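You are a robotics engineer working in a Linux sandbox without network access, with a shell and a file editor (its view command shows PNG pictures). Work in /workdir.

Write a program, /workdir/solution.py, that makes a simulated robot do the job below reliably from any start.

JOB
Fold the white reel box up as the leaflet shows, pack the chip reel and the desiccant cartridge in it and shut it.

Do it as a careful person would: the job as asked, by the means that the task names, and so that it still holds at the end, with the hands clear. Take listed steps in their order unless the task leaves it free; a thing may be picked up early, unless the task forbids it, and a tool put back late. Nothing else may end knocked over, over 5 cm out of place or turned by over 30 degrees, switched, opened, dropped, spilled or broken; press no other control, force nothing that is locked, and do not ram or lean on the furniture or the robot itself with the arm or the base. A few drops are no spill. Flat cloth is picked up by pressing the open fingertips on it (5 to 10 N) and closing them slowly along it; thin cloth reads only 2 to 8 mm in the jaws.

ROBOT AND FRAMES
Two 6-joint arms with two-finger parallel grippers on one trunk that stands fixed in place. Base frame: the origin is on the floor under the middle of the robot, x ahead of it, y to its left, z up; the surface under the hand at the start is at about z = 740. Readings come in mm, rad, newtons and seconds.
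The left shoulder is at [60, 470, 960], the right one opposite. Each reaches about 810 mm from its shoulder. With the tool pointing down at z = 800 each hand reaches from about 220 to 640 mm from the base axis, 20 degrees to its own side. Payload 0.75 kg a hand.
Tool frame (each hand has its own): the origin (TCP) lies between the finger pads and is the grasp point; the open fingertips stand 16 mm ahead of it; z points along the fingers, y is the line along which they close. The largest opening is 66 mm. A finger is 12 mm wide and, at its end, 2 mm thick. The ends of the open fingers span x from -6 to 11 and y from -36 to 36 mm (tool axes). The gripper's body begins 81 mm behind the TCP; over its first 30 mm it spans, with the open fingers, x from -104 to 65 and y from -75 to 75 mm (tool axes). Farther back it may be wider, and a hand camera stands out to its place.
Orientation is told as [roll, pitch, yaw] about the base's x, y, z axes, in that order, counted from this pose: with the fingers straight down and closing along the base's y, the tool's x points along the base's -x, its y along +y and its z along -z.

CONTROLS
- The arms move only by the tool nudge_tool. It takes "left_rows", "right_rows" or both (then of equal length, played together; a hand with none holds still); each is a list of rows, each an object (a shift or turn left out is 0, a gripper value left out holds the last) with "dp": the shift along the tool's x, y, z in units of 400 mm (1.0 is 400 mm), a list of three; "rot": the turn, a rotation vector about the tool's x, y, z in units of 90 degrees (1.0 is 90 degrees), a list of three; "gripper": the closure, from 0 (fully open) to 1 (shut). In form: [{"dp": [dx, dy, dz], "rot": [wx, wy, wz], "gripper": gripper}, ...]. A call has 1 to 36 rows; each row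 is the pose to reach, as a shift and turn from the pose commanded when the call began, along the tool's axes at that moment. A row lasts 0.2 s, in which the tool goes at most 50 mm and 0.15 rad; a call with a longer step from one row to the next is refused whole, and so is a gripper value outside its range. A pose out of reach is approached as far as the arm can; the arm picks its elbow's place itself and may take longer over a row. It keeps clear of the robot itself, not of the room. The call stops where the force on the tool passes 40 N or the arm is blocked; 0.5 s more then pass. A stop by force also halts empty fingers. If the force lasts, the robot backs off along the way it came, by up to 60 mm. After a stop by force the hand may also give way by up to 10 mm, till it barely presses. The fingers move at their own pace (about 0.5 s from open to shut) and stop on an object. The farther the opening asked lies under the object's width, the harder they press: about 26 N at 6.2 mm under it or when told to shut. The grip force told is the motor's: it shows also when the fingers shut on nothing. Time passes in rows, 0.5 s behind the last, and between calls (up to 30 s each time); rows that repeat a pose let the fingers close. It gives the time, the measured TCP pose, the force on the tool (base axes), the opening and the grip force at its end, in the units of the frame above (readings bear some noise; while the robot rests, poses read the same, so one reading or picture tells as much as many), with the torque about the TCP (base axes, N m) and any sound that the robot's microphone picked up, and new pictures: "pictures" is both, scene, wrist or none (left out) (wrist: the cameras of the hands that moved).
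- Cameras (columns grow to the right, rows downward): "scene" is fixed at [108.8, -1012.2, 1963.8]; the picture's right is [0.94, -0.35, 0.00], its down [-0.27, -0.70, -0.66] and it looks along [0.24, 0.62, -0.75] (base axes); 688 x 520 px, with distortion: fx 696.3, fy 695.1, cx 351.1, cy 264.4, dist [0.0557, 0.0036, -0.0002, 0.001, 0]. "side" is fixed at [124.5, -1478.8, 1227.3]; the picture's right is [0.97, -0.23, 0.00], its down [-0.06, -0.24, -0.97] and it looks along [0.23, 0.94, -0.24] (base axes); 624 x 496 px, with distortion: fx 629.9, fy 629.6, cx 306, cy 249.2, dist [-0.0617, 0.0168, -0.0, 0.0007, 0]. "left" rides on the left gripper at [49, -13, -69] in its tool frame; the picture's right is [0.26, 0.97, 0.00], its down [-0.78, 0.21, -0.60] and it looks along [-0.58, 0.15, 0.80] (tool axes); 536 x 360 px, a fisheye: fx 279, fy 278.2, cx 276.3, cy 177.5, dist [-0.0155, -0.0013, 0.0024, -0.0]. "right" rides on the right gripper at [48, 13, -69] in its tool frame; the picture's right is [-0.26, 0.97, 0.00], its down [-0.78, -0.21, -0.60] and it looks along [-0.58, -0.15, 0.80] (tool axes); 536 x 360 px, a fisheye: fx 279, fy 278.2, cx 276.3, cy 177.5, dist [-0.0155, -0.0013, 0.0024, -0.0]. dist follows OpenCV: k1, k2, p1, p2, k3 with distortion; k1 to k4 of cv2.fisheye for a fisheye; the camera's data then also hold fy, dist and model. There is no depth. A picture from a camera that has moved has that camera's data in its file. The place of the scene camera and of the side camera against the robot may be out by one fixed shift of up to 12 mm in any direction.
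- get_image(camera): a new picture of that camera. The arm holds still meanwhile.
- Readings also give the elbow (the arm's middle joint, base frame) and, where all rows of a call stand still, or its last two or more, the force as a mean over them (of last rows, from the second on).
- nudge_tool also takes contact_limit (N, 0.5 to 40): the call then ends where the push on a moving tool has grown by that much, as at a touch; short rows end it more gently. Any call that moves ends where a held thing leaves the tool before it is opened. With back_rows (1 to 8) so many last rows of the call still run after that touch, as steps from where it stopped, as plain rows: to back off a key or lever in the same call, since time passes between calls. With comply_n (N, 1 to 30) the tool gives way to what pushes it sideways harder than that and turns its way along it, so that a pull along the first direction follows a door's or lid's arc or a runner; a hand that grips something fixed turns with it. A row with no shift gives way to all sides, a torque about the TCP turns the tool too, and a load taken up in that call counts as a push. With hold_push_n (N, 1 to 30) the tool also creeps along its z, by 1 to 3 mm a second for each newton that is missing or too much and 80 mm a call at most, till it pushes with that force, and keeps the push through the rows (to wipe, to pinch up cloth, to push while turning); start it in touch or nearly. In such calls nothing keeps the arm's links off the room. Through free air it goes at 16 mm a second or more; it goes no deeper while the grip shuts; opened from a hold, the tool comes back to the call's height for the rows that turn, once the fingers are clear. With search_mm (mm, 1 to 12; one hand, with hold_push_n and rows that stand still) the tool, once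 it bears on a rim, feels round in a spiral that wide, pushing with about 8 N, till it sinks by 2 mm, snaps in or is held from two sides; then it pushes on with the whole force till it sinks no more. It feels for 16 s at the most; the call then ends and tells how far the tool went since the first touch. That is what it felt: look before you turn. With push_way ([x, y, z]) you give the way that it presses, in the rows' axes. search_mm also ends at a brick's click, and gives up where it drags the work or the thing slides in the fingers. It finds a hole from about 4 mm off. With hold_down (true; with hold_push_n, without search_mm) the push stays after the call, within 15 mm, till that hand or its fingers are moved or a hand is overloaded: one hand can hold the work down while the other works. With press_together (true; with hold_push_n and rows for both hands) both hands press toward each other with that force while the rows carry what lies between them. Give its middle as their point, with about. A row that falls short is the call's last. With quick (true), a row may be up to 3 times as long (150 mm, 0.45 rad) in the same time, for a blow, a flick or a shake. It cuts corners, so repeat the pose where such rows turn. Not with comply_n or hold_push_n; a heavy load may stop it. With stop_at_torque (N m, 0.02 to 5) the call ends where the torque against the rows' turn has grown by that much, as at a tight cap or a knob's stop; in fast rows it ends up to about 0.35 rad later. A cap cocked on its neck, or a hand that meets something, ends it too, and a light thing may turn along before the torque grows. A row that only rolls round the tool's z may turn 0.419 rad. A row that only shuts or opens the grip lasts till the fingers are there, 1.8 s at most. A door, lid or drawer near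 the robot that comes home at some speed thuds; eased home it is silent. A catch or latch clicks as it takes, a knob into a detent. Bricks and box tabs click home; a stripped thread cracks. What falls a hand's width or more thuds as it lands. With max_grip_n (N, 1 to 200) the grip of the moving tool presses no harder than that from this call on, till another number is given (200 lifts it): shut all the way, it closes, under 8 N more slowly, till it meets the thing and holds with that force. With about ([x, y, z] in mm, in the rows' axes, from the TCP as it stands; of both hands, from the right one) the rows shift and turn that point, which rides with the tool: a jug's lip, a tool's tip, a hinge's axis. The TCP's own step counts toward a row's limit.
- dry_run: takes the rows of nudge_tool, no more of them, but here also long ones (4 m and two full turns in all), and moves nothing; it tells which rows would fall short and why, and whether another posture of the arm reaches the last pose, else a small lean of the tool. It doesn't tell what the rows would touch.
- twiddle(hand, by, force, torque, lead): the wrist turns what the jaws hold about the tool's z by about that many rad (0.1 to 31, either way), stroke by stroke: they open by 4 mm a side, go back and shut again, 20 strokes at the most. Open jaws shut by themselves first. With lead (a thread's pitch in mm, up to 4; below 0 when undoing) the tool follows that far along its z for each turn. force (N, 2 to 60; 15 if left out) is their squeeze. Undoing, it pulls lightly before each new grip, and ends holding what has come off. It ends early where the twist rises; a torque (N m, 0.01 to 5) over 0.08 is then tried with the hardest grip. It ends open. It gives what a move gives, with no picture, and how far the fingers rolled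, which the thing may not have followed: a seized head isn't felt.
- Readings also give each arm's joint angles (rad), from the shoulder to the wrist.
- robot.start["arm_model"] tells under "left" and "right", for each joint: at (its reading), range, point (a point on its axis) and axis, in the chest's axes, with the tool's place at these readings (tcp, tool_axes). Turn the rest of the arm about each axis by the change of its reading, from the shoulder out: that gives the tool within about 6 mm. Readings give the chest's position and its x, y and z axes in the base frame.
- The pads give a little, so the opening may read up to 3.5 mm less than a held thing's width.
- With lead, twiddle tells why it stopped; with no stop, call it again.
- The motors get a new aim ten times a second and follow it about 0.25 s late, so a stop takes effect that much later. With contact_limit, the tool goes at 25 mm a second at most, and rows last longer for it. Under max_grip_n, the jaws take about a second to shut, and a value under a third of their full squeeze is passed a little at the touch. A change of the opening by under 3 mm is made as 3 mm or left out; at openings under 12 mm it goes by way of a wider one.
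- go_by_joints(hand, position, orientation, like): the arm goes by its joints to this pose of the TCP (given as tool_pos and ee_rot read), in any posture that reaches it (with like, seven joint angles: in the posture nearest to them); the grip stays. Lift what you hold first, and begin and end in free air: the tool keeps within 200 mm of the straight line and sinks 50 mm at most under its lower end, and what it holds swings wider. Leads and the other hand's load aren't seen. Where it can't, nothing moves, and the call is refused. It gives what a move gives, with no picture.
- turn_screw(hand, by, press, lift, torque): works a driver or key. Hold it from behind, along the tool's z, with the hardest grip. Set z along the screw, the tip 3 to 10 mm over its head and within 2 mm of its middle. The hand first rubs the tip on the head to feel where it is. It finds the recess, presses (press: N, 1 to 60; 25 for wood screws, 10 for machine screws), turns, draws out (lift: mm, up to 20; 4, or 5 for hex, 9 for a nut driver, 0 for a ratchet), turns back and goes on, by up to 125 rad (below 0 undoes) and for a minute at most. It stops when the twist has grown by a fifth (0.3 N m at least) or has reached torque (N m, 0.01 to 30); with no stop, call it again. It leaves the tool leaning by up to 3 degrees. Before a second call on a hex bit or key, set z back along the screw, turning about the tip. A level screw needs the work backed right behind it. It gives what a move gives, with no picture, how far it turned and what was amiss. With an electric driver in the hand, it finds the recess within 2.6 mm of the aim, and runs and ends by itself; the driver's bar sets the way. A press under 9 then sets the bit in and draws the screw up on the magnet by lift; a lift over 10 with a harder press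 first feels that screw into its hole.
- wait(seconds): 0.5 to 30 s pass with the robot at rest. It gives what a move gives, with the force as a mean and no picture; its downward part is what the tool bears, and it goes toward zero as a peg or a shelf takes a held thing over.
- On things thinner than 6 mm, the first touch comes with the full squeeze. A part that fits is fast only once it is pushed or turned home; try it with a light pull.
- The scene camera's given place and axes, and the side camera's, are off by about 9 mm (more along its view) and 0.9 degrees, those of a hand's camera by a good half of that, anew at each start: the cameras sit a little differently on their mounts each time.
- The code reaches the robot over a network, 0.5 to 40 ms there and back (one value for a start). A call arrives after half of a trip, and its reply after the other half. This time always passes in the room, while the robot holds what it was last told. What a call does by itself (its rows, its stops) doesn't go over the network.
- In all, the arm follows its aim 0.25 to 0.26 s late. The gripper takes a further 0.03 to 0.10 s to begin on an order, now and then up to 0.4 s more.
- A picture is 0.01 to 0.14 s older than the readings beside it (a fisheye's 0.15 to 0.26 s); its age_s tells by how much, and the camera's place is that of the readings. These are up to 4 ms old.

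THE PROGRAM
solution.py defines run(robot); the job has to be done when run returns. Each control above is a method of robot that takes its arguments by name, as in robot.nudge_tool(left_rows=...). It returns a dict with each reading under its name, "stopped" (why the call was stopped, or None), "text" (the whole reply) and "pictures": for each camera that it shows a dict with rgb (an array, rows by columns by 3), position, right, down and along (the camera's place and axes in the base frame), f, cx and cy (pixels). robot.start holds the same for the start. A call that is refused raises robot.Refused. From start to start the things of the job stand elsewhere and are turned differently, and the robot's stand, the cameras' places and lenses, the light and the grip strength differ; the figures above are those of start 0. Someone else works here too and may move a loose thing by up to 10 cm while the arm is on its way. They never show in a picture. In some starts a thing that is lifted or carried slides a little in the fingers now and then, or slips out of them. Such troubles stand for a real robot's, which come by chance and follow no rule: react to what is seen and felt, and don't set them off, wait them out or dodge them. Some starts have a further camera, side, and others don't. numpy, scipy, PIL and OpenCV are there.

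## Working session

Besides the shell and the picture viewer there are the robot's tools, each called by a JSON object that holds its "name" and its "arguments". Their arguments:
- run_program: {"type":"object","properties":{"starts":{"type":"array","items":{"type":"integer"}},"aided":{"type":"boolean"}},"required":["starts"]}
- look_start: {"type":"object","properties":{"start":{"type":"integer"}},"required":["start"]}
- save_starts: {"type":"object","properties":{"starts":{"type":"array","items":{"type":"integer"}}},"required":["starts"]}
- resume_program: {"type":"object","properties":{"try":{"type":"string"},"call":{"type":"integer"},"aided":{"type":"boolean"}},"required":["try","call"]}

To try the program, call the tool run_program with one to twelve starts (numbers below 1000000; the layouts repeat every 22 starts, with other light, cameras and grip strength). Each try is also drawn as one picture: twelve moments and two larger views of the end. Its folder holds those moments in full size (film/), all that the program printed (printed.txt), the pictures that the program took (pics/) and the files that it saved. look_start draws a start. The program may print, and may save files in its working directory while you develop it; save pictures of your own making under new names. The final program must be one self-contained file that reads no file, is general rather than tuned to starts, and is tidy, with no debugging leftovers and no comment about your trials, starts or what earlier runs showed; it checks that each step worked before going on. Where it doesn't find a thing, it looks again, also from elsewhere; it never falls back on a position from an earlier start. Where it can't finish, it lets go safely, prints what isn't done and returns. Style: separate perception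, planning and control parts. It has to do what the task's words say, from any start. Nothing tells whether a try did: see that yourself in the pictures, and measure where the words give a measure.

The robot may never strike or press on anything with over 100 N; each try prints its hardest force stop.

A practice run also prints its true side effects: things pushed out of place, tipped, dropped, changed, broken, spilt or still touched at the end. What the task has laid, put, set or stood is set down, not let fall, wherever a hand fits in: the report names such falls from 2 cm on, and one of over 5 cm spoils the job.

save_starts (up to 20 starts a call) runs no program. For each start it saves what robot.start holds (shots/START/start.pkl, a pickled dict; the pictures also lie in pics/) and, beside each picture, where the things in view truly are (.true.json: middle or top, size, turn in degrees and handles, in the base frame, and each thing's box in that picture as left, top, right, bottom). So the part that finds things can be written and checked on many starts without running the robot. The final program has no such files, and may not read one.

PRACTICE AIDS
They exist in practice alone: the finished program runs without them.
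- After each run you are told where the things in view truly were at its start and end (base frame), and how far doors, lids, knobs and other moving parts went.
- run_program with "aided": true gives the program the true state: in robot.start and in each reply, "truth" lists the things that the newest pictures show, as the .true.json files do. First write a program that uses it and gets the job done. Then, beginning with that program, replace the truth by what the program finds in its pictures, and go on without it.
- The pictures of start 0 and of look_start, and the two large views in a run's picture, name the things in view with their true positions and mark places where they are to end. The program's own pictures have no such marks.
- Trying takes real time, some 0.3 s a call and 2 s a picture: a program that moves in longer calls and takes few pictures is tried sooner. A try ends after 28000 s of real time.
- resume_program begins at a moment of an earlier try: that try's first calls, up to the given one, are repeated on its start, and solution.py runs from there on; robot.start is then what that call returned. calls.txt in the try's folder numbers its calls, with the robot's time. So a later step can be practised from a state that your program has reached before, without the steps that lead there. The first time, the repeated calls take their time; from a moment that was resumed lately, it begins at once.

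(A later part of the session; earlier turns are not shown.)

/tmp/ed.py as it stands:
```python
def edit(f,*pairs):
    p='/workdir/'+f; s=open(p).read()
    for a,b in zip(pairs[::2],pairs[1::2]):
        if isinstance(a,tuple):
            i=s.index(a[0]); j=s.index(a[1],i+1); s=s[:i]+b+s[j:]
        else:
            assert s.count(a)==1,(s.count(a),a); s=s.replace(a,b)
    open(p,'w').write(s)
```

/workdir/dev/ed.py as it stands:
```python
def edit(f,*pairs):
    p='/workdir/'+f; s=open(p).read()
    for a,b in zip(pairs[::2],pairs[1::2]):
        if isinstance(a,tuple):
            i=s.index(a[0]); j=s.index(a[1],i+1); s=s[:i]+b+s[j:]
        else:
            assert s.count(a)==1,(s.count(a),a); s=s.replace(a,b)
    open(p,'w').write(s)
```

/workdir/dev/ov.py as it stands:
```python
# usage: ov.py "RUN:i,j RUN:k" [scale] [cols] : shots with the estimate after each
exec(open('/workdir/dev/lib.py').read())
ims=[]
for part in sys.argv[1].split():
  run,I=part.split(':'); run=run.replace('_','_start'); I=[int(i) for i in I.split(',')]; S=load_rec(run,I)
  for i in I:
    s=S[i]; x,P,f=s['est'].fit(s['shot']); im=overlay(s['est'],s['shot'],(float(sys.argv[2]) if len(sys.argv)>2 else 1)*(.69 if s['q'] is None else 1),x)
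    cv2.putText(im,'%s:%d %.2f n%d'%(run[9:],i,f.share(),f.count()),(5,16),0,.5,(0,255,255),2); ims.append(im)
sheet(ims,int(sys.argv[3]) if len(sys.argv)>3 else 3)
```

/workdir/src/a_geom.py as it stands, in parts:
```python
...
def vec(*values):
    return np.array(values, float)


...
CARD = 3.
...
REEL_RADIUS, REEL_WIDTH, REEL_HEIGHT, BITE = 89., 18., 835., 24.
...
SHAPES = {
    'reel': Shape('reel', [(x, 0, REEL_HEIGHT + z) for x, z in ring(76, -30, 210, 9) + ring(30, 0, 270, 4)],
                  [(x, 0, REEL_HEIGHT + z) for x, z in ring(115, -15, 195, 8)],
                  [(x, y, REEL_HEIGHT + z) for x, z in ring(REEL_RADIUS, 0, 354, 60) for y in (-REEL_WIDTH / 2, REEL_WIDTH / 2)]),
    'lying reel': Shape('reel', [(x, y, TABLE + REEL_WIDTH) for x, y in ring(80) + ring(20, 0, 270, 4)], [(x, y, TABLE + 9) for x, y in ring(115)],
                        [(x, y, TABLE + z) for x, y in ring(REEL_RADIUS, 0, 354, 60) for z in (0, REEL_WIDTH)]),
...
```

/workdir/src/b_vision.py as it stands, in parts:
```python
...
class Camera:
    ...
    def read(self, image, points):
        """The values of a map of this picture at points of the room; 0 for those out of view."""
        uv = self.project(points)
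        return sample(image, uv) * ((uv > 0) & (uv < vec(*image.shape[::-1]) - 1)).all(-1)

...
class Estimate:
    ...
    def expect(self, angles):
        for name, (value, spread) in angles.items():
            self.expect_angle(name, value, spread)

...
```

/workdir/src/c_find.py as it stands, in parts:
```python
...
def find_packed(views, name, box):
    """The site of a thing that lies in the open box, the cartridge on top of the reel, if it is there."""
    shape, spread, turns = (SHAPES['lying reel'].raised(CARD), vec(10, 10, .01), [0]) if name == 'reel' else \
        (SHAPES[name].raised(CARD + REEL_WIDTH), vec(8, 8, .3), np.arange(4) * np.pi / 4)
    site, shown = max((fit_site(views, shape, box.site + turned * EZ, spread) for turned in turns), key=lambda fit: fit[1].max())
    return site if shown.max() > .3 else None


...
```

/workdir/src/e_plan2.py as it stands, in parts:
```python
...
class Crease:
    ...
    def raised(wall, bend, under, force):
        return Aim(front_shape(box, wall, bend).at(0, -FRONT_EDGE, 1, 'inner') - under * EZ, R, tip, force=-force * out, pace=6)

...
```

```bash
cd /workdir && python3 - <<'E'
exec(open('/workdir/dev/ed.py').read())
edit('src/c_find.py',("    shape, spread, turns = ","    site, shown = max((fit_site"),"""    shape, spread, turns, least = {'reel': (SHAPES['lying reel'].raised(CARD), vec(10, 10, .01), [0], .22),
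                                   'cartridge': (SHAPES['cartridge'].raised(CARD + REEL_WIDTH), vec(8, 8, .3), np.arange(4) * np.pi / 4, .42)}[name]
""","shown.max() > .3 else None","shown.max() > least else None")
E
cat dev/fake.py; cat dev/shim.py | head -60; python3 dev/ov.py "109_25:95,101" 1 2
```

```text
# a stand-in robot without physics: checks that a trial runs and plans
import sys,pickle,json,types,os,time,numpy as np
src=open('/workdir/solution.py').read(); m=types.ModuleType('sol'); sys.modules['sol']=m; G=m.__dict__; exec(compile(src,'solution.py','exec'),G)
from scipy.spatial.transform import Rotation
os.chdir('/tmp')
class Fake:
    Refused=RuntimeError
    def __init__(s,k):
        s.start=pickle.load(open(f'/workdir/shots/{k}/start.pkl','rb')); T={}
        for c in s.start['pictures']:
            for t in json.load(open(f'/workdir/shots/{k}/pics/000_{c}.true.json'))['things']: T[t['name']]=t
        s.start['truth']=list(T.values()); s.start['text']=''
        if 'STATE' in G:
            st=pickle.loads(G['base64'].b64decode(G['STATE'])); s.start.update(G['thaw'](st['job'],{}).rig.reading); s.start['truth']=[]
        s.r=dict(s.start); s.cmd={h:s.pose(h) for h in('left','right')}
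    def pose(s,h): return np.array(s.r[h+'_tool_pos']),Rotation.from_euler('xyz',s.r[h+'_ee_rot']).as_matrix()@G['HAND_DOWN']
    def set(s,h,p,R):
        s.cmd[h]=p,R; a=G['DEV'].get('arms',{}).get(h)
        if a is not None: P=G['Posture'](h,a.q); p,R=P.p,P.R
        s.r[h+'_tool_pos']=p; s.r[h+'_ee_rot']=Rotation.from_matrix(R@G['HAND_DOWN']).as_euler('xyz')
    def go_by_joints(s,hand,position,orientation,like=None): s.set(hand,np.array(position),Rotation.from_euler('xyz',orientation).as_matrix()@G['HAND_DOWN']); return dict(s.r)
    def nudge_tool(s,**k):
        for h in('left','right'):
            if h+'_rows' in k:
                r=k[h+'_rows'][-1]; p,R=s.cmd[h]; s.set(h,p+R@r['dp']*400,R@Rotation.from_rotvec(np.array(r['rot'])*np.pi/2).as_matrix()); n=len(k[h+'_rows'])
                for r in k[h+'_rows']:
                    if 'gripper' in r: s.r[h+'_gripper_width']=66*(1-r['gripper'])
        s.r['clock']=round(s.r['clock']+.2*n+.5,1); return dict(s.r)
    def get_image(s,camera): return dict(s.r)
    def wait(s,seconds): return dict(s.r)
i0=G['Rig']._play
def play(s,c,o): G['DEV']['arms']=s.arms; i0(s,c,o)
G['Rig']._play=play
G['Estimate'].update=lambda s,*a,**k:G['Fit'](np.ones(99,bool))
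K=int(sys.argv[1]); FOUND=pickle.load(open('/workdir/v/found.pkl','rb')); vec=G['vec']
G['Rig'].shot=lambda s,*a,**k:None
O=G['Observer']; O.views=lambda s,shots:[None]*len(shots)
def locate(est,*a): est.expect_place(*G['true_box']().site,1,.01); return True
G['locate_box']=locate
def find_thing(v,n,b):
    if n=='leaflet': return FOUND[K%22]['leaflet'],np.ones(3)
    t=G['DEV']['robot'].T[{'reel':'chip reel','cartridge':'desiccant cartridge'}[n]]; return vec(*t['centre'][:2],np.radians(t['yaw'])),np.ones(3)
G['find_thing']=find_thing; G['find_table_edge']=lambda v:FOUND[K%22]['edge']; G['bare_mat']=lambda v,p:np.ones(p.shape[:-1],bool)
G['fit_site']=lambda v,sh,site,sp:(site,np.ones(len(v))); G['Worker'].holds=lambda *a:True
G['say']=lambda *a:' '.join(a); G['DEV']['fake']=True
exec(open('/workdir/dev/fake2.py').read())
open('log.txt','w'); t=time.time(); G['run'](Fake(K)); print('cpu %.0f s'%(time.time()-t))
import pickle, base64, traceback
np.set_printoptions(suppress=True, precision=1, linewidth=200)
class Count:
    def __init__(s,robot,n=0): s._r=robot; s.n=n; s.start=robot.start; s.Refused=robot.Refused; s.T={}; s.new=set(); s.note(robot.start)
    def note(s,r):
        s.new=set()
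        for t in r.get('truth',[]): n=t['name'].replace('white reel box','').strip(); s.T[n]=t; s.new.add(n)
        return r
    def __getattr__(s,k):
        f=getattr(s._r,k)
        def call(**a):
            s.n+=1; r=f(**a); open('texts.txt','a').write('#%d %s %s\n%s\n'%(s.n,k,{x:len(v) if isinstance(v,list) else v for x,v in a.items()},r.get('text','')[:1500])); return s.note(r)
        return call
TN={'side+':'right side','side-':'left side','back ear+':'right back ear','back ear-':'left back ear','front ear+':'right front ear','front ear-':'left front ear','front':'front wall','top':'wall top','inner':'inner wall','back':'back wall','lid':'lid','wing+':'right lid wing','wing-':'left lid wing','flap':'lid flap'}
DEV=dict(marks={},shots=[],log=[])
def true_box():
    r=DEV['robot']; b=r.T['']; c=vec(*b['centre']); y=np.radians(b['yaw'])
    if 'lid' in r.new and 'back wall' in r.T:
        d=vec(*r.T['back wall' if abs(r.T['back wall']['now'])>2 else 'lid']['pivot'])-c; y2=np.arctan2(d[1],d[0])-np.pi/2
        if abs(wrap(y2-y))<0.012: y=y+wrap(y2-y)/2
    return Box(c[0],c[1],y,{k:r.T[v]['now'] for k,v in TN.items() if v in r.T})
def say(*names):
    r=DEV['robot']; b=r.T.get('')
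    if b is None: return ''
    return '[%d %d y%d%s '%(*b['centre'][:2],b['yaw'],' TILT%s z%d'%(b['tilt'],b['centre'][2]) if b['tilt'] else '')+' '.join('%s=%s%s'%(n,r.T[TN[n]]['now'] if TN[n] in r.T else '','' if TN[n] in r.new else '?') for n in names)+']'
def mark(name,job):
    r=job.rig.robot; job.rig.robot=None; reading=job.rig.reading; job.rig.reading={k:v for k,v in reading.items() if k not in('pictures','text','truth')}
    for m,_ in job.rig.mounts.values(): m.rgb=None
    DEV['marks'][name]=dict(n=r.n,T=dict(r.T),job=freeze(job),step=DEV.get('step',0)); job.rig.robot=r; job.rig.reading=reading
    pickle.dump(DEV['marks'],open('marks.pkl','wb'))
def freeze(o):
    if type(o).__name__ in globals() and hasattr(o,'__dict__') and type(o) is globals()[type(o).__name__]: return ('@obj',type(o).__name__,id(o),freeze(o.__dict__))
    if isinstance(o,dict): return {k:freeze(v) for k,v in o.items()}
    if isinstance(o,(list,tuple)): return type(o)(freeze(v) for v in o)
    return o.copy() if isinstance(o,np.ndarray) else o
def thaw(o,memo):
    if isinstance(o,tuple) and len(o)==4 and isinstance(o[0],str) and o[0]=='@obj':
        if o[2] not in memo: memo[o[2]]=object.__new__(globals()[o[1]]); memo[o[2]].__dict__.update(thaw(o[3],memo))
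        return memo[o[2]]
    if isinstance(o,dict): return {k:thaw(v,memo) for k,v in o.items()}
    if isinstance(o,(list,tuple)): return type(o)(thaw(v,memo) for v in o)
    return o
_play0=Rig._play
def _play(s,commands,options):
    _play0(s,commands,options)
    for h in commands:
        a=s.arms[h]; DEV['log'].append(dict(h=h,cmd=a.command.copy(),q=a.q.copy(),rub=a.rub.copy(),meas=s.joints(h),force=a.aim.force,z=a.aim.point[2],F=s.reading[h+'_ft_force'],M=s.reading[h+'_moment'],n=s.robot.n))
Rig._play=_play
_shot0=Rig.shot
def _shot(s,source):
    sh=_shot0(s,source); r=s.robot; cam=dict(sh.camera.__dict__); cam['rgb']=cv2.imencode('.png',cam['rgb'])[1]
    tb=true_box() if '' in r.T else None
    DEV['shots'].append(dict(n=r.n,source=source,cam=cam,q=sh.q,x=s.estimate.x.copy(),P=s.estimate.P.copy(),T={k:v for k,v in r.T.items()},new=set(r.new),true=tb and (tb.origin,tb.yaw,tb.angles))); return sh
Rig.shot=_shot
def run(robot):
    st=pickle.loads(base64.b64decode(STATE)) if 'STATE' in globals() else None
    r=DEV['robot']=Count(robot,st['n'] if st else 0); job=None
    if st:
        r.T={**st['T'],**r.T}; job=thaw(st['job'],{}); job.rig.robot=r; job.rig.reading=robot.start; job.estimate.__dict__.setdefault('outcomes',()); DEV['step']=st['step']
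    try: trial(r,job)
```

View /workdir/v/a.png

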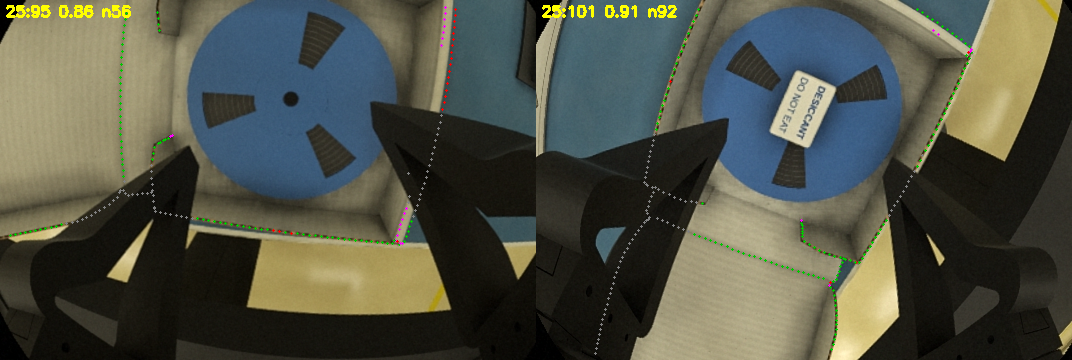

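```bash
cd /workdir && echo "G['Worker'].check_grip=lambda *a:None" >> dev/fake2.py; cat dev/fake2.py; dev/mk "free whole"; python3 dev/fake.py 3 2>&1 | tail -5 | cut -c1-200
```

```text
G['Estimate'].decide=lambda s,sh,c:s.expect(c[0]); Q=[vec(9,10),vec(-8,9),vec(0,4),vec(0,0)]; O.seen_in_box=lambda s,*a:Q.pop(0)
G['Worker'].check_grip=lambda *a:None
step 1
inspect:2196 < <lambda>:2734 < achieve:2548 < stand_up:2563 < fold_sides:2574 < trial:2796 sol.Failure: side+ cannot be seen
cpu 3 s
```

```bash
cd /workdir && cat >> dev/fake2.py <<'E'
def upd(s,*a,**k):
    if s.outcomes: s.expect(s.outcomes[-1] if s.outcomes is G['CURLED'] else s.outcomes[0]); s.outcomes=()
    s.P[s.ANGLES,s.ANGLES]=np.eye(14); return G['Fit'](np.ones(99,bool))
G['Estimate'].update=upd
tk=G['Worker'].tuck
def tuck(s): tk(s); s.rig.clicks=2
G['Worker'].tuck=tuck
E
python3 dev/fake.py 3 2>&1 | tail -5 | cut -c1-200; grep "^#" /tmp/log.txt | tail -12 | cut -c1-80
```

```text
packing the cartridge: the cartridge is out of reach
step 8
cpu 27 s
#275 t823 fold wing- 149 12 {0.48 l a280f-1s-12l14 }
#297 t881 tilt flap {0.64 r a0f1s0 }
#309 t912 fold flap 124 0 {0.85 l a0f1s0l14 }
#325 t971 raise_lid  {0.27 l a-40f1s0 }
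#342 t1029 transfer reel
#342 t1029 lay_in reel
#351 t1058 nudge_reel 45 13 3 {0.82 r h45f1 }
#356 t1069 nudge_reel 135 12 3 {1.00 r h135f1 }
#361 t1080 carry  to 400 -10 -0
#368 t1106 transfer cartridge !!the cartridge is out of reach
#361 t1080 lay_in cartridge !!the cartridge is out of reach
#368 t1106 close_lid  {0.69 r l21 }
```

{"name": "run_program", "arguments": {"starts": [26,28,30,31,32,33,36,37,38,39,41,42], "aided": true}}

```text
start 26: the program ran to its end; ended at 2182 s after 894 calls; force stops 5, the hardest at 43 N; side effects: none; picture: runs/122_start26/film.png
truly, at the start (base frame, mm): white reel box middle [366.0, -94.0, 741.0], turned -5.0 degrees; chip reel middle [580.0, -347.0, 835.0], turned 1.0 degrees; white reel box inside top [367.0, -92.0, 743.0], turned -5.0 degrees; desiccant cartridge middle [557.0, 426.0, 748.0], turned -124.0 degrees; white reel box right front ear middle [486.0, -242.0, 741.0], turned to -0.0 degrees (shut 90.0, open 0.0); reel holder middle [579.0, -347.0, 761.0], turned -89.0 degrees; white reel box inner wall middle [350.0, -288.0, 741.0], turned to 0.0 degrees (shut 90.0, open 0.0); white reel box wall top middle [352.0, -260.0, 741.0], turned to -0.0 degrees (shut 90.0, open 0.0); white reel box front wall middle [355.0, -231.0, 741.0], turned to -0.0 degrees (shut 90.0, open 0.0); white reel box right side middle [498.0, -105.0, 741.0], turned to 0.0 degrees (shut 90.0, open 0.0); white reel box left back ear middle [247.0, 54.0, 741.0], turned to 0.0 degrees (shut 90.0, open 0.0); white reel box back wall middle [378.0, 43.0, 741.0], turned to -0.0 degrees (shut 90.0, open 0.0); white reel box left lid wing middle [268.0, 188.0, 741.0], turned to 0.0 degrees (shut 90.0, open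 0.0); white reel box lid middle [390.0, 174.0, 741.0], turned to 0.0 degrees (shut 90.0, open 0.0); white reel box left front ear middle [223.0, -220.0, 741.0], turned to -0.0 degrees (shut 90.0, open 0.0); white reel box left side middle [235.0, -83.0, 741.0], turned to 0.0 degrees (shut 90.0, open 0.0)
truly, at the end (base frame, mm): white reel box middle [477.0, -108.0, 741.0], turned -8.0 degrees; chip reel middle [472.0, -108.0, 752.0], turned -53.0 degrees; white reel box inside top [477.0, -106.0, 743.0], turned -8.0 degrees; desiccant cartridge middle [471.0, -107.0, 770.0], turned 111.0 degrees; white reel box lid flap middle [510.0, 142.0, 975.0], turned to 59.0 degrees (shut 90.0, open 0.0); white reel box wall top middle [463.0, -215.0, 793.0], turned to 81.8 degrees (shut 90.0, open 0.0); white reel box left lid wing middle [396.0, 96.0, 878.0], turned to 76.0 degrees (shut 90.0, open 0.0); white reel box left front ear middle [386.0, -205.0, 768.0], turned to 89.9 degrees (shut 90.0, open 0.0); white reel box front wall middle [462.0, -219.0, 767.0], turned to 89.5 degrees (shut 90.0, open 0.0); white reel box inner wall middle [463.0, -211.0, 768.0], turned to 97.3 degrees (shut 90.0, open 0.0); white reel box lid middle [504.0, 97.0, 865.0], turned to 18.7 degrees (shut 90.0, open 0.0); white reel box right front ear middle [539.0, -225.0, 767.0], turned to 89.6 degrees (shut 90.0, open 0.0); reel holder middle [579.0, -347.0, 761.0], turned -89.0 degrees; white reel box left side middle [371.0, -94.0, 767.0], turned to 88.7 degrees (shut 90.0, open 0.0); white reel box right lid wing middle [603.0, 68.0, 879.0], turned to 90.5 degrees (shut 90.0, open 0.0); white reel box right side middle [582.0, -122.0, 767.0], turned to 90.8 degrees (shut 90.0, open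 0.0)
truly, parts that move: white reel box right front ear turns from 90 (shut) to 0 (open) degrees: -0 at the start, -71.5 to 149.1 on the way, 89.6 at the end; white reel box inner wall turns from 90 (shut) to 0 (open) degrees: 0 at the start, 0 to 109.2 on the way, 97.3 at the end; white reel box wall top turns from 90 (shut) to 0 (open) degrees: -0 at the start, -0.1 to 98.3 on the way, 81.8 at the end; white reel box front wall turns from 90 (shut) to 0 (open) degrees: -0 at the start, -0 to 90.8 on the way, 89.5 at the end; white reel box right side turns from 90 (shut) to 0 (open) degrees: 0 at the start, 0 to 158.7 on the way, 90.8 at the end; white reel box left back ear turns from 90 (shut) to 0 (open) degrees: 0 at the start, -54.5 to 149.5 on the way, 88.5 at the end; white reel box back wall turns from 90 (shut) to 0 (open) degrees: -0 at the start, -3.6 to 91.2 on the way, 39.9 at the end; white reel box left lid wing turns from 90 (shut) to 0 (open) degrees: 0 at the start, 0 to 147.8 on the way, 76 at the end
folding side+: stopped in row 8 (right hand): the force on the tool passed its limit at 40 N (the readings are from after the stop); the commanded pose is now the measured one
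folding side+: stopped in row 8 (right hand): the force on the tool passed its limit at 41 N (the readings are from after the stop); the commanded pose is now the measured one
rolling the front wall in: stopped in row 2 (right hand): the force on the tool passed its limit at 43 N (the readings are from after the stop); the commanded pose is now the measured one
shutting the lid: the lid does not go down
shutting the lid: stopped in row 3 (left hand): the force on the tool passed its limit at 40 N (the readings are from after the stop); the commanded pose is now the measured one
shutting the lid: the lid does not go down
shutting the lid: stopped in row 2 (left hand): the force on the tool passed its limit at 40 N (the readings are from after the stop); the commanded pose is now the measured one
shutting the lid: the lid does not go down
step 8
achieve:2550 < shut:2639 < trial:2796 <run_path>.Failure: shutting the lid did not work

start 28: the program ran to its end; ended at 1802 s after 699 calls; force stops 1, the hardest at 47 N; side effects: none; picture: runs/122_start28/film.png
truly, at the start (base frame, mm): white reel box middle [459.0, -12.0, 741.0], turned -5.0 degrees; chip reel middle [393.0, -392.0, 835.0], turned -12.0 degrees; white reel box inside top [459.0, -11.0, 743.0], turned -5.0 degrees; desiccant cartridge middle [471.0, 480.0, 748.0], turned 122.0 degrees; white reel box wall top middle [443.0, -178.0, 741.0], turned to -0.0 degrees (shut 90.0, open 0.0); white reel box inner wall middle [441.0, -206.0, 741.0], turned to 0.0 degrees (shut 90.0, open 0.0); white reel box front wall middle [446.0, -149.0, 741.0], turned to -0.0 degrees (shut 90.0, open 0.0); white reel box left front ear middle [315.0, -137.0, 741.0], turned to 0.0 degrees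 (shut 90.0, open 0.0); white reel box right front ear middle [577.0, -162.0, 741.0], turned to 0.0 degrees (shut 90.0, open 0.0); reel holder middle [392.0, -392.0, 761.0], turned -102.0 degrees; white reel box left side middle [327.0, 0.0, 741.0], turned to 0.0 degrees (shut 90.0, open 0.0); white reel box left back ear middle [341.0, 136.0, 741.0], turned to 0.0 degrees (shut 90.0, open 0.0); white reel box right side middle [591.0, -25.0, 741.0], turned to 0.0 degrees (shut 90.0, open 0.0); white reel box left lid wing middle [363.0, 271.0, 741.0], turned to 0.0 degrees (shut 90.0, open 0.0); white reel box back wall middle [472.0, 124.0, 741.0], turned to -0.0 degrees (shut 90.0, open 0.0); white reel box lid middle [485.0, 256.0, 741.0], turned to 0.0 degrees (shut 90.0, open 0.0)
truly, at the end (base frame, mm): white reel box middle [412.0, -15.0, 741.0], turned 1.0 degrees; chip reel middle [409.0, -12.0, 752.0], turned -43.0 degrees; white reel box inside top [412.0, -13.0, 743.0], turned 1.0 degrees; desiccant cartridge middle [412.0, -13.0, 770.0], turned -89.0 degrees; reel holder middle [392.0, -392.0, 761.0], turned -102.0 degrees; white reel box wall top middle [415.0, -123.0, 793.0], turned to 81.4 degrees (shut 90.0, open 0.0); white reel box front wall middle [415.0, -126.0, 767.0], turned to 89.5 degrees (shut 90.0, open 0.0); white reel box left front ear middle [338.0, -125.0, 767.0], turned to 89.6 degrees (shut 90.0, open 0.0); white reel box inner wall middle [414.0, -119.0, 768.0], turned to 97.7 degrees (shut 90.0, open 0.0); white reel box lid flap middle [414.0, -115.0, 765.0], turned to 85.7 degrees (shut 90.0, open 0.0); white reel box back wall middle [409.0, 98.0, 767.0], turned to 87.6 degrees (shut 90.0, open 0.0); white reel box left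 back ear middle [332.0, 92.0, 767.0], turned to 89.5 degrees (shut 90.0, open 0.0); white reel box right back ear middle [487.0, 96.0, 766.0], turned to 89.5 degrees (shut 90.0, open 0.0)
truly, parts that move: white reel box wall top turns from 90 (shut) to 0 (open) degrees: -0 at the start, -0 to 97.9 on the way, 81.4 at the end; white reel box inner wall turns from 90 (shut) to 0 (open) degrees: 0 at the start, 0 to 109.7 on the way, 97.7 at the end; white reel box front wall turns from 90 (shut) to 0 (open) degrees: -0 at the start, -0 to 90.5 on the way, 89.5 at the end; white reel box left front ear turns from 90 (shut) to 0 (open) degrees: 0 at the start, -76 to 147.6 on the way, 89.6 at the end; white reel box right front ear turns from 90 (shut) to 0 (open) degrees: 0 at the start, -64.7 to 146.9 on the way, 89.6 at the end; white reel box left side turns from 90 (shut) to 0 (open) degrees: 0 at the start, 0 to 160.1 on the way, 90.9 at the end; white reel box left back ear turns from 90 (shut) to 0 (open) degrees: 0 at the start, -76 to 146.5 on the way, 89.5 at the end; white reel box right side turns from 90 (shut) to 0 (open) degrees: 0 at the start, 0 to 157.9 on the way, 91.1 at the end
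rolling the front wall in: stopped in row 2 (right hand): the force on the tool passed its limit at 47 N (the readings are from after the stop); the commanded pose is now the measured one
step 8

start 30: the program ran to its end; ended at 1849 s after 728 calls; force stops 1, the hardest at 40 N; side effects: none; picture: runs/122_start30/film.png
truly, at the start (base frame, mm): white reel box middle [475.0, -7.0, 741.0], turned 14.0 degrees; chip reel middle [599.0, -306.0, 835.0], turned 37.0 degrees; white reel box inside top [475.0, -6.0, 743.0], turned 14.0 degrees; desiccant cartridge middle [382.0, 498.0, 748.0], turned -19.0 degrees; white reel box lid middle [409.0, 254.0, 741.0], turned to 0.0 degrees (shut 90.0, open 0.0); white reel box left lid wing middle [289.0, 227.0, 741.0], turned to 0.0 degrees (shut 90.0, open 0.0); white reel box back wall middle [441.0, 126.0, 741.0], turned to -0.0 degrees (shut 90.0, open 0.0); white reel box left back ear middle [313.0, 93.0, 741.0], turned to 0.0 degrees (shut 90.0, open 0.0); white reel box lid flap middle [377.0, 377.0, 741.0], turned to 0.0 degrees (shut 90.0, open 0.0); white reel box right lid wing middle [526.0, 287.0, 741.0], turned to 0.0 degrees (shut 90.0, open 0.0); white reel box right back ear middle [569.0, 158.0, 741.0], turned to 0.0 degrees (shut 90.0, open 0.0); white reel box left side middle [347.0, -40.0, 741.0], turned to 0.0 degrees (shut 90.0, open 0.0); white reel box right side middle [603.0, 25.0, 741.0], turned to 0.0 degrees (shut 90.0, open 0.0)
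truly, at the end (base frame, mm): white reel box middle [417.0, -10.0, 741.0], turned 3.0 degrees; chip reel middle [413.0, -5.0, 752.0], turned -26.0 degrees; white reel box inside top [417.0, -9.0, 743.0], turned 3.0 degrees; desiccant cartridge middle [414.0, -6.0, 770.0], turned 93.0 degrees; white reel box wall top middle [422.0, -119.0, 793.0], turned to 86.5 degrees (shut 90.0, open 0.0); reel holder middle [597.0, -307.0, 761.0], turned -53.0 degrees; white reel box front wall middle [423.0, -122.0, 767.0], turned to 89.5 degrees (shut 90.0, open 0.0); white reel box left front ear middle [345.0, -122.0, 767.0], turned to 89.6 degrees (shut 90.0, open 0.0); white reel box inner wall middle [422.0, -115.0, 768.0], turned to 92.7 degrees (shut 90.0, open 0.0); white reel box lid flap middle [422.0, -110.0, 765.0], turned to 85.9 degrees (shut 90.0, open 0.0); white reel box back wall middle [412.0, 102.0, 767.0], turned to 87.9 degrees (shut 90.0, open 0.0); white reel box right front ear middle [499.0, -115.0, 766.0], turned to 89.6 degrees (shut 90.0, open 0.0); white reel box left back ear middle [335.0, 95.0, 767.0], turned to 89.5 degrees (shut 90.0, open 0.0); white reel box right back ear middle [490.0, 102.0, 766.0], turned to 89.5 degrees (shut 90.0, open 0.0)
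truly, parts that move: white reel box lid turns from 90 (shut) to 0 (open) degrees: 0 at the start, -5.2 to 93.9 on the way, 93.9 at the end; white reel box left lid wing turns from 90 (shut) to 0 (open) degrees: 0 at the start, 0 to 153.3 on the way, 91 at the end; white reel box back wall turns from 90 (shut) to 0 (open) degrees: -0 at the start, -3.6 to 90.5 on the way, 87.9 at the end; white reel box left back ear turns from 90 (shut) to 0 (open) degrees: 0 at the start, -74 to 141.9 on the way, 89.5 at the end; white reel box lid flap turns from 90 (shut) to 0 (open) degrees: 0 at the start, 0 to 123.9 on the way, 85.9 at the end; white reel box right lid wing turns from 90 (shut) to 0 (open) degrees: 0 at the start, 0 to 155.5 on the way, 92.5 at the end; white reel box right back ear turns from 90 (shut) to 0 (open) degrees: 0 at the start, -65.3 to 149.6 on the way, 89.5 at the end; white reel box left side turns from 90 (shut) to 0 (open) degrees: 0 at the start, 0 to 159.5 on the way, 89.5 at the end
rolling the front wall in: stopped in row 2 (right hand): the force on the tool passed its limit at 40 N (the readings are from after the stop); the commanded pose is now the measured one
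step 8

start 31: the program ran to its end; ended at 1780 s after 694 calls; force stops 1, the hardest at 44 N; side effects: none; picture: runs/122_start31/film.png
truly, at the start (base frame, mm): white reel box middle [416.0, -117.0, 741.0], turned 10.0 degrees; chip reel middle [535.0, -374.0, 835.0], turned 15.0 degrees; white reel box inside top [415.0, -115.0, 743.0], turned 10.0 degrees; desiccant cartridge middle [532.0, 332.0, 748.0], turned 69.0 degrees; white reel box lid middle [369.0, 148.0, 741.0], turned to 0.0 degrees (shut 90.0, open 0.0); white reel box back wall middle [392.0, 18.0, 741.0], turned to -0.0 degrees (shut 90.0, open 0.0); white reel box right lid wing middle [489.0, 173.0, 741.0], turned to 0.0 degrees (shut 90.0, open 0.0); white reel box right back ear middle [522.0, 41.0, 741.0], turned to 0.0 degrees (shut 90.0, open 0.0); white reel box left lid wing middle [248.0, 131.0, 741.0], turned to 0.0 degrees (shut 90.0, open 0.0); white reel box lid flap middle [347.0, 274.0, 741.0], turned to 0.0 degrees (shut 90.0, open 0.0); white reel box left back ear middle [262.0, -5.0, 741.0], turned to 0.0 degrees (shut 90.0, open 0.0); white reel box right side middle [546.0, -94.0, 741.0], turned to 0.0 degrees (shut 90.0, open 0.0); white reel box left side middle [286.0, -140.0, 741.0], turned to 0.0 degrees (shut 90.0, open 0.0); box leaflet middle [729.0, 8.0, 873.0], turned -98.0 degrees; white reel box front wall middle [440.0, -252.0, 741.0], turned to -0.0 degrees (shut 90.0, open 0.0); white reel box right front ear middle [570.0, -229.0, 741.0], turned to 0.0 degrees (shut 90.0, open 0.0)
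truly, at the end (base frame, mm): white reel box middle [414.0, -16.0, 741.0], turned 1.0 degrees; chip reel middle [416.0, -14.0, 752.0], turned -45.0 degrees; white reel box inside top [414.0, -14.0, 743.0], turned 1.0 degrees; desiccant cartridge middle [414.0, -15.0, 770.0], turned 91.0 degrees; reel holder middle [533.0, -375.0, 761.0], turned -75.0 degrees; white reel box wall top middle [417.0, -124.0, 793.0], turned to 80.5 degrees (shut 90.0, open 0.0); white reel box front wall middle [417.0, -128.0, 767.0], turned to 89.5 degrees (shut 90.0, open 0.0); white reel box inner wall middle [417.0, -120.0, 769.0], turned to 98.6 degrees (shut 90.0, open 0.0); white reel box left front ear middle [340.0, -126.0, 766.0], turned to 89.6 degrees (shut 90.0, open 0.0); white reel box lid flap middle [417.0, -116.0, 765.0], turned to 85.7 degrees (shut 90.0, open 0.0); white reel box back wall middle [412.0, 97.0, 767.0], turned to 87.6 degrees (shut 90.0, open 0.0); white reel box right front ear middle [494.0, -123.0, 767.0], turned to 89.6 degrees (shut 90.0, open 0.0); white reel box left back ear middle [335.0, 91.0, 766.0], turned to 89.5 degrees (shut 90.0, open 0.0); white reel box right back ear middle [490.0, 94.0, 767.0], turned to 89.5 degrees (shut 90.0, open 0.0)
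truly, parts that move: white reel box lid turns from 90 (shut) to 0 (open) degrees: 0 at the start, -6 to 94.1 on the way, 94.1 at the end; white reel box back wall turns from 90 (shut) to 0 (open) degrees: -0 at the start, -3.6 to 90.5 on the way, 87.6 at the end; white reel box right lid wing turns from 90 (shut) to 0 (open) degrees: 0 at the start, 0 to 157.7 on the way, 93.8 at the end; white reel box right back ear turns from 90 (shut) to 0 (open) degrees: 0 at the start, -69.6 to 145.5 on the way, 89.5 at the end; white reel box left lid wing turns from 90 (shut) to 0 (open) degrees: 0 at the start, 0 to 151.8 on the way, 90.3 at the end; white reel box lid flap turns from 90 (shut) to 0 (open) degrees: 0 at the start, -0.1 to 123.3 on the way, 85.7 at the end; white reel box left back ear turns from 90 (shut) to 0 (open) degrees: 0 at the start, -52.7 to 149.8 on the way, 89.5 at the end; white reel box right side turns from 90 (shut) to 0 (open) degrees: 0 at the start, 0 to 158.1 on the way, 90.4 at the end
rolling the front wall in: stopped in row 2 (right hand): the force on the tool passed its limit at 44 N (the readings are from after the stop); the commanded pose is now the measured one
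step 8

start 32: the program ran to its end; ended at 2075 s after 819 calls; force stops 0; side effects: none; picture: runs/122_start32/film.png
truly, at the start (base frame, mm): white reel box middle [459.0, -57.0, 741.0], turned 27.0 degrees; chip reel middle [416.0, -447.0, 835.0], turned -31.0 degrees; white reel box inside top [459.0, -56.0, 743.0], turned 27.0 degrees; desiccant cartridge middle [516.0, 396.0, 748.0], turned -98.0 degrees; white reel box back wall middle [398.0, 65.0, 741.0], turned to -0.0 degrees (shut 90.0, open 0.0); white reel box lid middle [339.0, 183.0, 741.0], turned to 0.0 degrees (shut 90.0, open 0.0); white reel box left back ear middle [280.0, 6.0, 741.0], turned to 0.0 degrees (shut 90.0, open 0.0); white reel box left lid wing middle [228.0, 132.0, 741.0], turned to 0.0 degrees (shut 90.0, open 0.0); white reel box left front ear middle [403.0, -239.0, 741.0], turned to 0.0 degrees (shut 90.0, open 0.0); white reel box left side middle [341.0, -117.0, 741.0], turned to 0.0 degrees (shut 90.0, open 0.0); white reel box right back ear middle [516.0, 124.0, 741.0], turned to 0.0 degrees (shut 90.0, open 0.0); white reel box right lid wing middle [447.0, 241.0, 741.0], turned to 0.0 degrees (shut 90.0, open 0.0); white reel box front wall middle [521.0, -180.0, 741.0], turned to -0.0 degrees (shut 90.0, open 0.0); white reel box lid flap middle [282.0, 298.0, 741.0], turned to 0.0 degrees (shut 90.0, open 0.0); white reel box wall top middle [534.0, -206.0, 741.0], turned to -0.0 degrees (shut 90.0, open 0.0); white reel box inner wall middle [546.0, -231.0, 741.0], turned to 0.0 degrees (shut 90.0, open 0.0)
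truly, at the end (base frame, mm): white reel box middle [408.0, -8.0, 741.0], turned 2.0 degrees; chip reel middle [407.0, -7.0, 752.0], turned -44.0 degrees; white reel box inside top [408.0, -7.0, 743.0], turned 2.0 degrees; desiccant cartridge middle [408.0, -6.0, 770.0], turned 92.0 degrees; reel holder middle [414.0, -447.0, 761.0], turned -122.0 degrees; white reel box wall top middle [411.0, -117.0, 793.0], turned to 88.8 degrees (shut 90.0, open 0.0); white reel box front wall middle [411.0, -120.0, 767.0], turned to 89.4 degrees (shut 90.0, open 0.0); white reel box inner wall middle [411.0, -113.0, 768.0], turned to 90.4 degrees (shut 90.0, open 0.0); white reel box left front ear middle [334.0, -119.0, 766.0], turned to 89.6 degrees (shut 90.0, open 0.0); white reel box lid flap middle [411.0, -109.0, 765.0], turned to 85.7 degrees (shut 90.0, open 0.0); white reel box back wall middle [405.0, 104.0, 767.0], turned to 87.6 degrees (shut 90.0, open 0.0); white reel box right front ear middle [488.0, -115.0, 766.0], turned to 89.6 degrees (shut 90.0, open 0.0); white reel box left back ear middle [328.0, 98.0, 766.0], turned to 89.5 degrees (shut 90.0, open 0.0); white reel box right back ear middle [483.0, 102.0, 766.0], turned to 89.5 degrees (shut 90.0, open 0.0)
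truly, parts that move: white reel box back wall turns from 90 (shut) to 0 (open) degrees: -0 at the start, -3.7 to 90.5 on the way, 87.6 at the end; white reel box lid turns from 90 (shut) to 0 (open) degrees: 0 at the start, -2.5 to 94.1 on the way, 94.1 at the end; white reel box left back ear turns from 90 (shut) to 0 (open) degrees: 0 at the start, -59.7 to 149.1 on the way, 89.5 at the end; white reel box left lid wing turns from 90 (shut) to 0 (open) degrees: 0 at the start, 0 to 152.5 on the way, 90.8 at the end; white reel box left front ear turns from 90 (shut) to 0 (open) degrees: 0 at the start, -59.8 to 150.8 on the way, 89.6 at the end; white reel box left side turns from 90 (shut) to 0 (open) degrees: 0 at the start, 0 to 155 on the way, 91 at the end; white reel box right back ear turns from 90 (shut) to 0 (open) degrees: 0 at the start, -67.4 to 149.9 on the way, 89.5 at the end; white reel box right lid wing turns from 90 (shut) to 0 (open) degrees: 0 at the start, 0 to 152.1 on the way, 90.3 at the end
step 8

start 33: the program ran to its end; ended at 1849 s after 741 calls; force stops 2, the hardest at 48 N; side effects: none; picture: runs/122_start33/film.png
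truly, at the start (base frame, mm): white reel box middle [442.0, 88.0, 741.0], turned -2.0 degrees; chip reel middle [514.0, -313.0, 835.0], turned 13.0 degrees; white reel box inside top [442.0, 90.0, 743.0], turned -2.0 degrees; desiccant cartridge middle [329.0, 555.0, 748.0], turned -88.0 degrees; white reel box left back ear middle [315.0, 230.0, 741.0], turned to 0.0 degrees (shut 90.0, open 0.0); white reel box back wall middle [447.0, 225.0, 741.0], turned to -0.0 degrees (shut 90.0, open 0.0); white reel box left side middle [310.0, 94.0, 741.0], turned to 0.0 degrees (shut 90.0, open 0.0); white reel box left lid wing middle [331.0, 366.0, 741.0], turned to 0.0 degrees (shut 90.0, open 0.0); white reel box lid middle [453.0, 357.0, 741.0], turned to 0.0 degrees (shut 90.0, open 0.0); white reel box right back ear middle [579.0, 220.0, 741.0], turned to 0.0 degrees (shut 90.0, open 0.0); white reel box right side middle [574.0, 83.0, 741.0], turned to 0.0 degrees (shut 90.0, open 0.0); white reel box left front ear middle [305.0, -44.0, 741.0], turned to 0.0 degrees (shut 90.0, open 0.0); white reel box right lid wing middle [575.0, 356.0, 741.0], turned to 0.0 degrees (shut 90.0, open 0.0); white reel box front wall middle [437.0, -49.0, 741.0], turned to -0.0 degrees (shut 90.0, open 0.0); white reel box lid flap middle [458.0, 485.0, 741.0], turned to 0.0 degrees (shut 90.0, open 0.0); white reel box wall top middle [435.0, -78.0, 741.0], turned to -0.0 degrees (shut 90.0, open 0.0)
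truly, at the end (base frame, mm): white reel box middle [407.0, -6.0, 741.0], turned 2.0 degrees; chip reel middle [410.0, -4.0, 752.0], turned -43.0 degrees; white reel box inside top [407.0, -5.0, 743.0], turned 2.0 degrees; desiccant cartridge middle [411.0, -4.0, 770.0], turned -88.0 degrees; reel holder middle [512.0, -314.0, 761.0], turned -77.0 degrees; white reel box wall top middle [412.0, -115.0, 793.0], turned to 88.3 degrees (shut 90.0, open 0.0); white reel box front wall middle [412.0, -118.0, 767.0], turned to 89.4 degrees (shut 90.0, open 0.0); white reel box left front ear middle [335.0, -118.0, 767.0], turned to 89.6 degrees (shut 90.0, open 0.0); white reel box inner wall middle [412.0, -111.0, 768.0], turned to 90.9 degrees (shut 90.0, open 0.0); white reel box lid flap middle [412.0, -107.0, 765.0], turned to 85.7 degrees (shut 90.0, open 0.0); white reel box back wall middle [403.0, 106.0, 767.0], turned to 87.6 degrees (shut 90.0, open 0.0); white reel box right front ear middle [489.0, -112.0, 766.0], turned to 89.6 degrees (shut 90.0, open 0.0); white reel box left back ear middle [325.0, 99.0, 767.0], turned to 89.5 degrees (shut 90.0, open 0.0); white reel box right back ear middle [480.0, 105.0, 766.0], turned to 89.5 degrees (shut 90.0, open 0.0)
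truly, parts that move: white reel box left back ear turns from 90 (shut) to 0 (open) degrees: 0 at the start, -68.5 to 144.4 on the way, 89.5 at the end; white reel box back wall turns from 90 (shut) to 0 (open) degrees: -0 at the start, -3.9 to 90.5 on the way, 87.6 at the end; white reel box left side turns from 90 (shut) to 0 (open) degrees: 0 at the start, 0 to 157.7 on the way, 90.1 at the end; white reel box left lid wing turns from 90 (shut) to 0 (open) degrees: 0 at the start, 0 to 154.1 on the way, 91.5 at the end; white reel box lid turns from 90 (shut) to 0 (open) degrees: 0 at the start, -4.3 to 94.2 on the way, 94.1 at the end; white reel box right back ear turns from 90 (shut) to 0 (open) degrees: 0 at the start, -72.1 to 150.7 on the way, 89.5 at the end; white reel box right side turns from 90 (shut) to 0 (open) degrees: 0 at the start, 0 to 158.8 on the way, 91.5 at the end; white reel box left front ear turns from 90 (shut) to 0 (open) degrees: 0 at the start, -68.6 to 142.8 on the way, 89.6 at the end
putting the cartridge aside: stopped in row 6 (left hand): the force on the tool passed its limit at 48 N (the readings are from after the stop); the commanded pose is now the measured one
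rolling the front wall in: stopped in row 1 (right hand): the force on the tool passed its limit at 40 N (the readings are from after the stop); the commanded pose is now the measured one
step 8

start 36: the program ran to its end; ended at 1805 s after 726 calls; force stops 1, the hardest at 40 N; side effects: ship box lid is still touched; picture: runs/122_start36/film.png
truly, at the start (base frame, mm): white reel box middle [421.0, -126.0, 741.0], turned 24.0 degrees; chip reel middle [582.0, -443.0, 835.0], turned 31.0 degrees; white reel box inside top [420.0, -125.0, 743.0], turned 24.0 degrees; desiccant cartridge middle [267.0, 421.0, 748.0], turned 91.0 degrees; white reel box lid middle [312.0, 120.0, 741.0], turned to 0.0 degrees (shut 90.0, open 0.0); white reel box back wall middle [366.0, -1.0, 741.0], turned to -0.0 degrees (shut 90.0, open 0.0); white reel box right lid wing middle [423.0, 173.0, 741.0], turned to 0.0 degrees (shut 90.0, open 0.0); white reel box right back ear middle [487.0, 52.0, 741.0], turned to 0.0 degrees (shut 90.0, open 0.0); white reel box left lid wing middle [199.0, 74.0, 741.0], turned to 0.0 degrees (shut 90.0, open 0.0); white reel box left back ear middle [245.0, -54.0, 741.0], turned to 0.0 degrees (shut 90.0, open 0.0); white reel box lid flap middle [261.0, 237.0, 741.0], turned to 0.0 degrees (shut 90.0, open 0.0); white reel box right side middle [542.0, -73.0, 741.0], turned to 0.0 degrees (shut 90.0, open 0.0); white reel box left side middle [300.0, -180.0, 741.0], turned to 0.0 degrees (shut 90.0, open 0.0); box leaflet middle [718.0, -44.0, 873.0], turned -85.0 degrees; white reel box front wall middle [476.0, -252.0, 741.0], turned to -0.0 degrees (shut 90.0, open 0.0); white reel box right front ear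 middle [597.0, -199.0, 741.0], turned to -0.0 degrees (shut 90.0, open 0.0)
truly, at the end (base frame, mm): white reel box middle [416.0, -24.0, 741.0], turned -1.0 degrees; chip reel middle [424.0, -7.0, 752.0], turned -45.0 degrees; white reel box inside top [416.0, -23.0, 743.0], turned -1.0 degrees; desiccant cartridge middle [417.0, -21.0, 770.0], turned 89.0 degrees; white reel box lid middle [418.0, 79.0, 895.0], turned to 26.2 degrees (shut 90.0, open 0.0); white reel box right lid wing middle [521.0, 56.0, 895.0], turned to 87.6 degrees (shut 90.0, open 0.0); white reel box back wall middle [419.0, 94.0, 766.0], turned to 75.4 degrees (shut 90.0, open 0.0); white reel box left lid wing middle [317.0, 61.0, 895.0], turned to 93.9 degrees (shut 90.0, open 0.0); white reel box lid flap middle [417.0, 37.0, 1006.0], turned to 60.0 degrees (shut 90.0, open 0.0); white reel box right back ear middle [496.0, 82.0, 766.0], turned to 89.1 degrees (shut 90.0, open 0.0); white reel box left back ear middle [341.0, 86.0, 767.0], turned to 88.9 degrees (shut 90.0, open 0.0); white reel box right side middle [522.0, -27.0, 767.0], turned to 91.3 degrees (shut 90.0, open 0.0); white reel box left side middle [310.0, -22.0, 767.0], turned to 90.7 degrees (shut 90.0, open 0.0); white reel box wall top middle [413.0, -133.0, 793.0], turned to 87.0 degrees (shut 90.0, open 0.0); white reel box inner wall middle [413.0, -129.0, 768.0], turned to 92.2 degrees (shut 90.0, open 0.0); white reel box front wall middle [413.0, -136.0, 767.0], turned to 89.5 degrees (shut 90.0, open 0.0)
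truly, parts that move: white reel box lid turns from 90 (shut) to 0 (open) degrees: 0 at the start, -5.5 to 39.6 on the way, 26.2 at the end; white reel box back wall turns from 90 (shut) to 0 (open) degrees: -0 at the start, -3.6 to 90.7 on the way, 75.4 at the end; white reel box right lid wing turns from 90 (shut) to 0 (open) degrees: 0 at the start, 0 to 148.1 on the way, 87.6 at the end; white reel box right back ear turns from 90 (shut) to 0 (open) degrees: 0 at the start, -65 to 148.8 on the way, 89.1 at the end; white reel box left lid wing turns from 90 (shut) to 0 (open) degrees: 0 at the start, 0 to 156.9 on the way, 93.9 at the end; white reel box left back ear turns from 90 (shut) to 0 (open) degrees: 0 at the start, -77.4 to 148.1 on the way, 88.9 at the end; white reel box lid flap turns from 90 (shut) to 0 (open) degrees: 0 at the start, -0.5 to 126.3 on the way, 60 at the end; white reel box right side turns from 90 (shut) to 0 (open) degrees: 0 at the start, 0 to 157.9 on the way, 91.3 at the end
shutting the lid: stopped in row 5 (left hand): the force on the tool passed its limit at 40 N (the readings are from after the stop); the commanded pose is now the measured one
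step 8
way:1111 < go:2088 < withdraw:2093 < look_at:2180 < inspect:2190 < <lambda>:2734 < achieve:2548 < shut:2639 < trial:2796 <run_path>.Unreachable: no clear way for the left hand

start 37: the program ran to its end; ended at 1880 s after 762 calls; force stops 0; side effects: none; picture: runs/122_start37/film.png
truly, at the start (base frame, mm): white reel box middle [472.0, -77.0, 741.0], turned 16.0 degrees; chip reel middle [573.0, -429.0, 835.0], turned -14.0 degrees; white reel box inside top [471.0, -76.0, 743.0], turned 16.0 degrees; desiccant cartridge middle [469.0, 442.0, 748.0], turned -86.0 degrees; white reel box left back ear middle [307.0, 18.0, 741.0], turned to 0.0 degrees (shut 90.0, open 0.0); white reel box left lid wing middle [280.0, 152.0, 741.0], turned to 0.0 degrees (shut 90.0, open 0.0); white reel box back wall middle [434.0, 55.0, 741.0], turned to -0.0 degrees (shut 90.0, open 0.0); white reel box lid middle [398.0, 182.0, 741.0], turned to 0.0 degrees (shut 90.0, open 0.0); white reel box left side middle [345.0, -113.0, 741.0], turned to 0.0 degrees (shut 90.0, open 0.0); white reel box left front ear middle [382.0, -246.0, 741.0], turned to 0.0 degrees (shut 90.0, open 0.0); white reel box lid flap middle [363.0, 304.0, 741.0], turned to 0.0 degrees (shut 90.0, open 0.0); white reel box right lid wing middle [515.0, 219.0, 741.0], turned to 0.0 degrees (shut 90.0, open 0.0); white reel box right back ear middle [561.0, 90.0, 741.0], turned to 0.0 degrees (shut 90.0, open 0.0); white reel box front wall middle [509.0, -209.0, 741.0], turned to -0.0 degrees (shut 90.0, open 0.0); white reel box wall top middle [517.0, -237.0, 741.0], turned to -0.0 degrees (shut 90.0, open 0.0); white reel box inner wall middle [525.0, -264.0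, 741.0], turned to 0.0 degrees (shut 90.0, open 0.0)
truly, at the end (base frame, mm): white reel box middle [417.0, -8.0, 741.0], turned 1.0 degrees; chip reel middle [426.0, 6.0, 752.0], turned -41.0 degrees; white reel box inside top [417.0, -6.0, 743.0], turned 1.0 degrees; desiccant cartridge middle [423.0, -5.0, 770.0], turned 91.0 degrees; reel holder middle [572.0, -429.0, 761.0], turned -104.0 degrees; white reel box wall top middle [419.0, -116.0, 793.0], turned to 87.7 degrees (shut 90.0, open 0.0); white reel box front wall middle [419.0, -120.0, 767.0], turned to 89.4 degrees (shut 90.0, open 0.0); white reel box inner wall middle [419.0, -113.0, 768.0], turned to 91.5 degrees (shut 90.0, open 0.0); white reel box left front ear middle [342.0, -118.0, 767.0], turned to 89.6 degrees (shut 90.0, open 0.0); white reel box lid flap middle [419.0, -108.0, 765.0], turned to 85.6 degrees (shut 90.0, open 0.0); white reel box back wall middle [414.0, 105.0, 767.0], turned to 87.6 degrees (shut 90.0, open 0.0); white reel box right front ear middle [496.0, -115.0, 767.0], turned to 89.6 degrees (shut 90.0, open 0.0); white reel box left back ear middle [337.0, 99.0, 767.0], turned to 89.5 degrees (shut 90.0, open 0.0); white reel box right back ear middle [492.0, 102.0, 767.0], turned to 89.5 degrees (shut 90.0, open 0.0)
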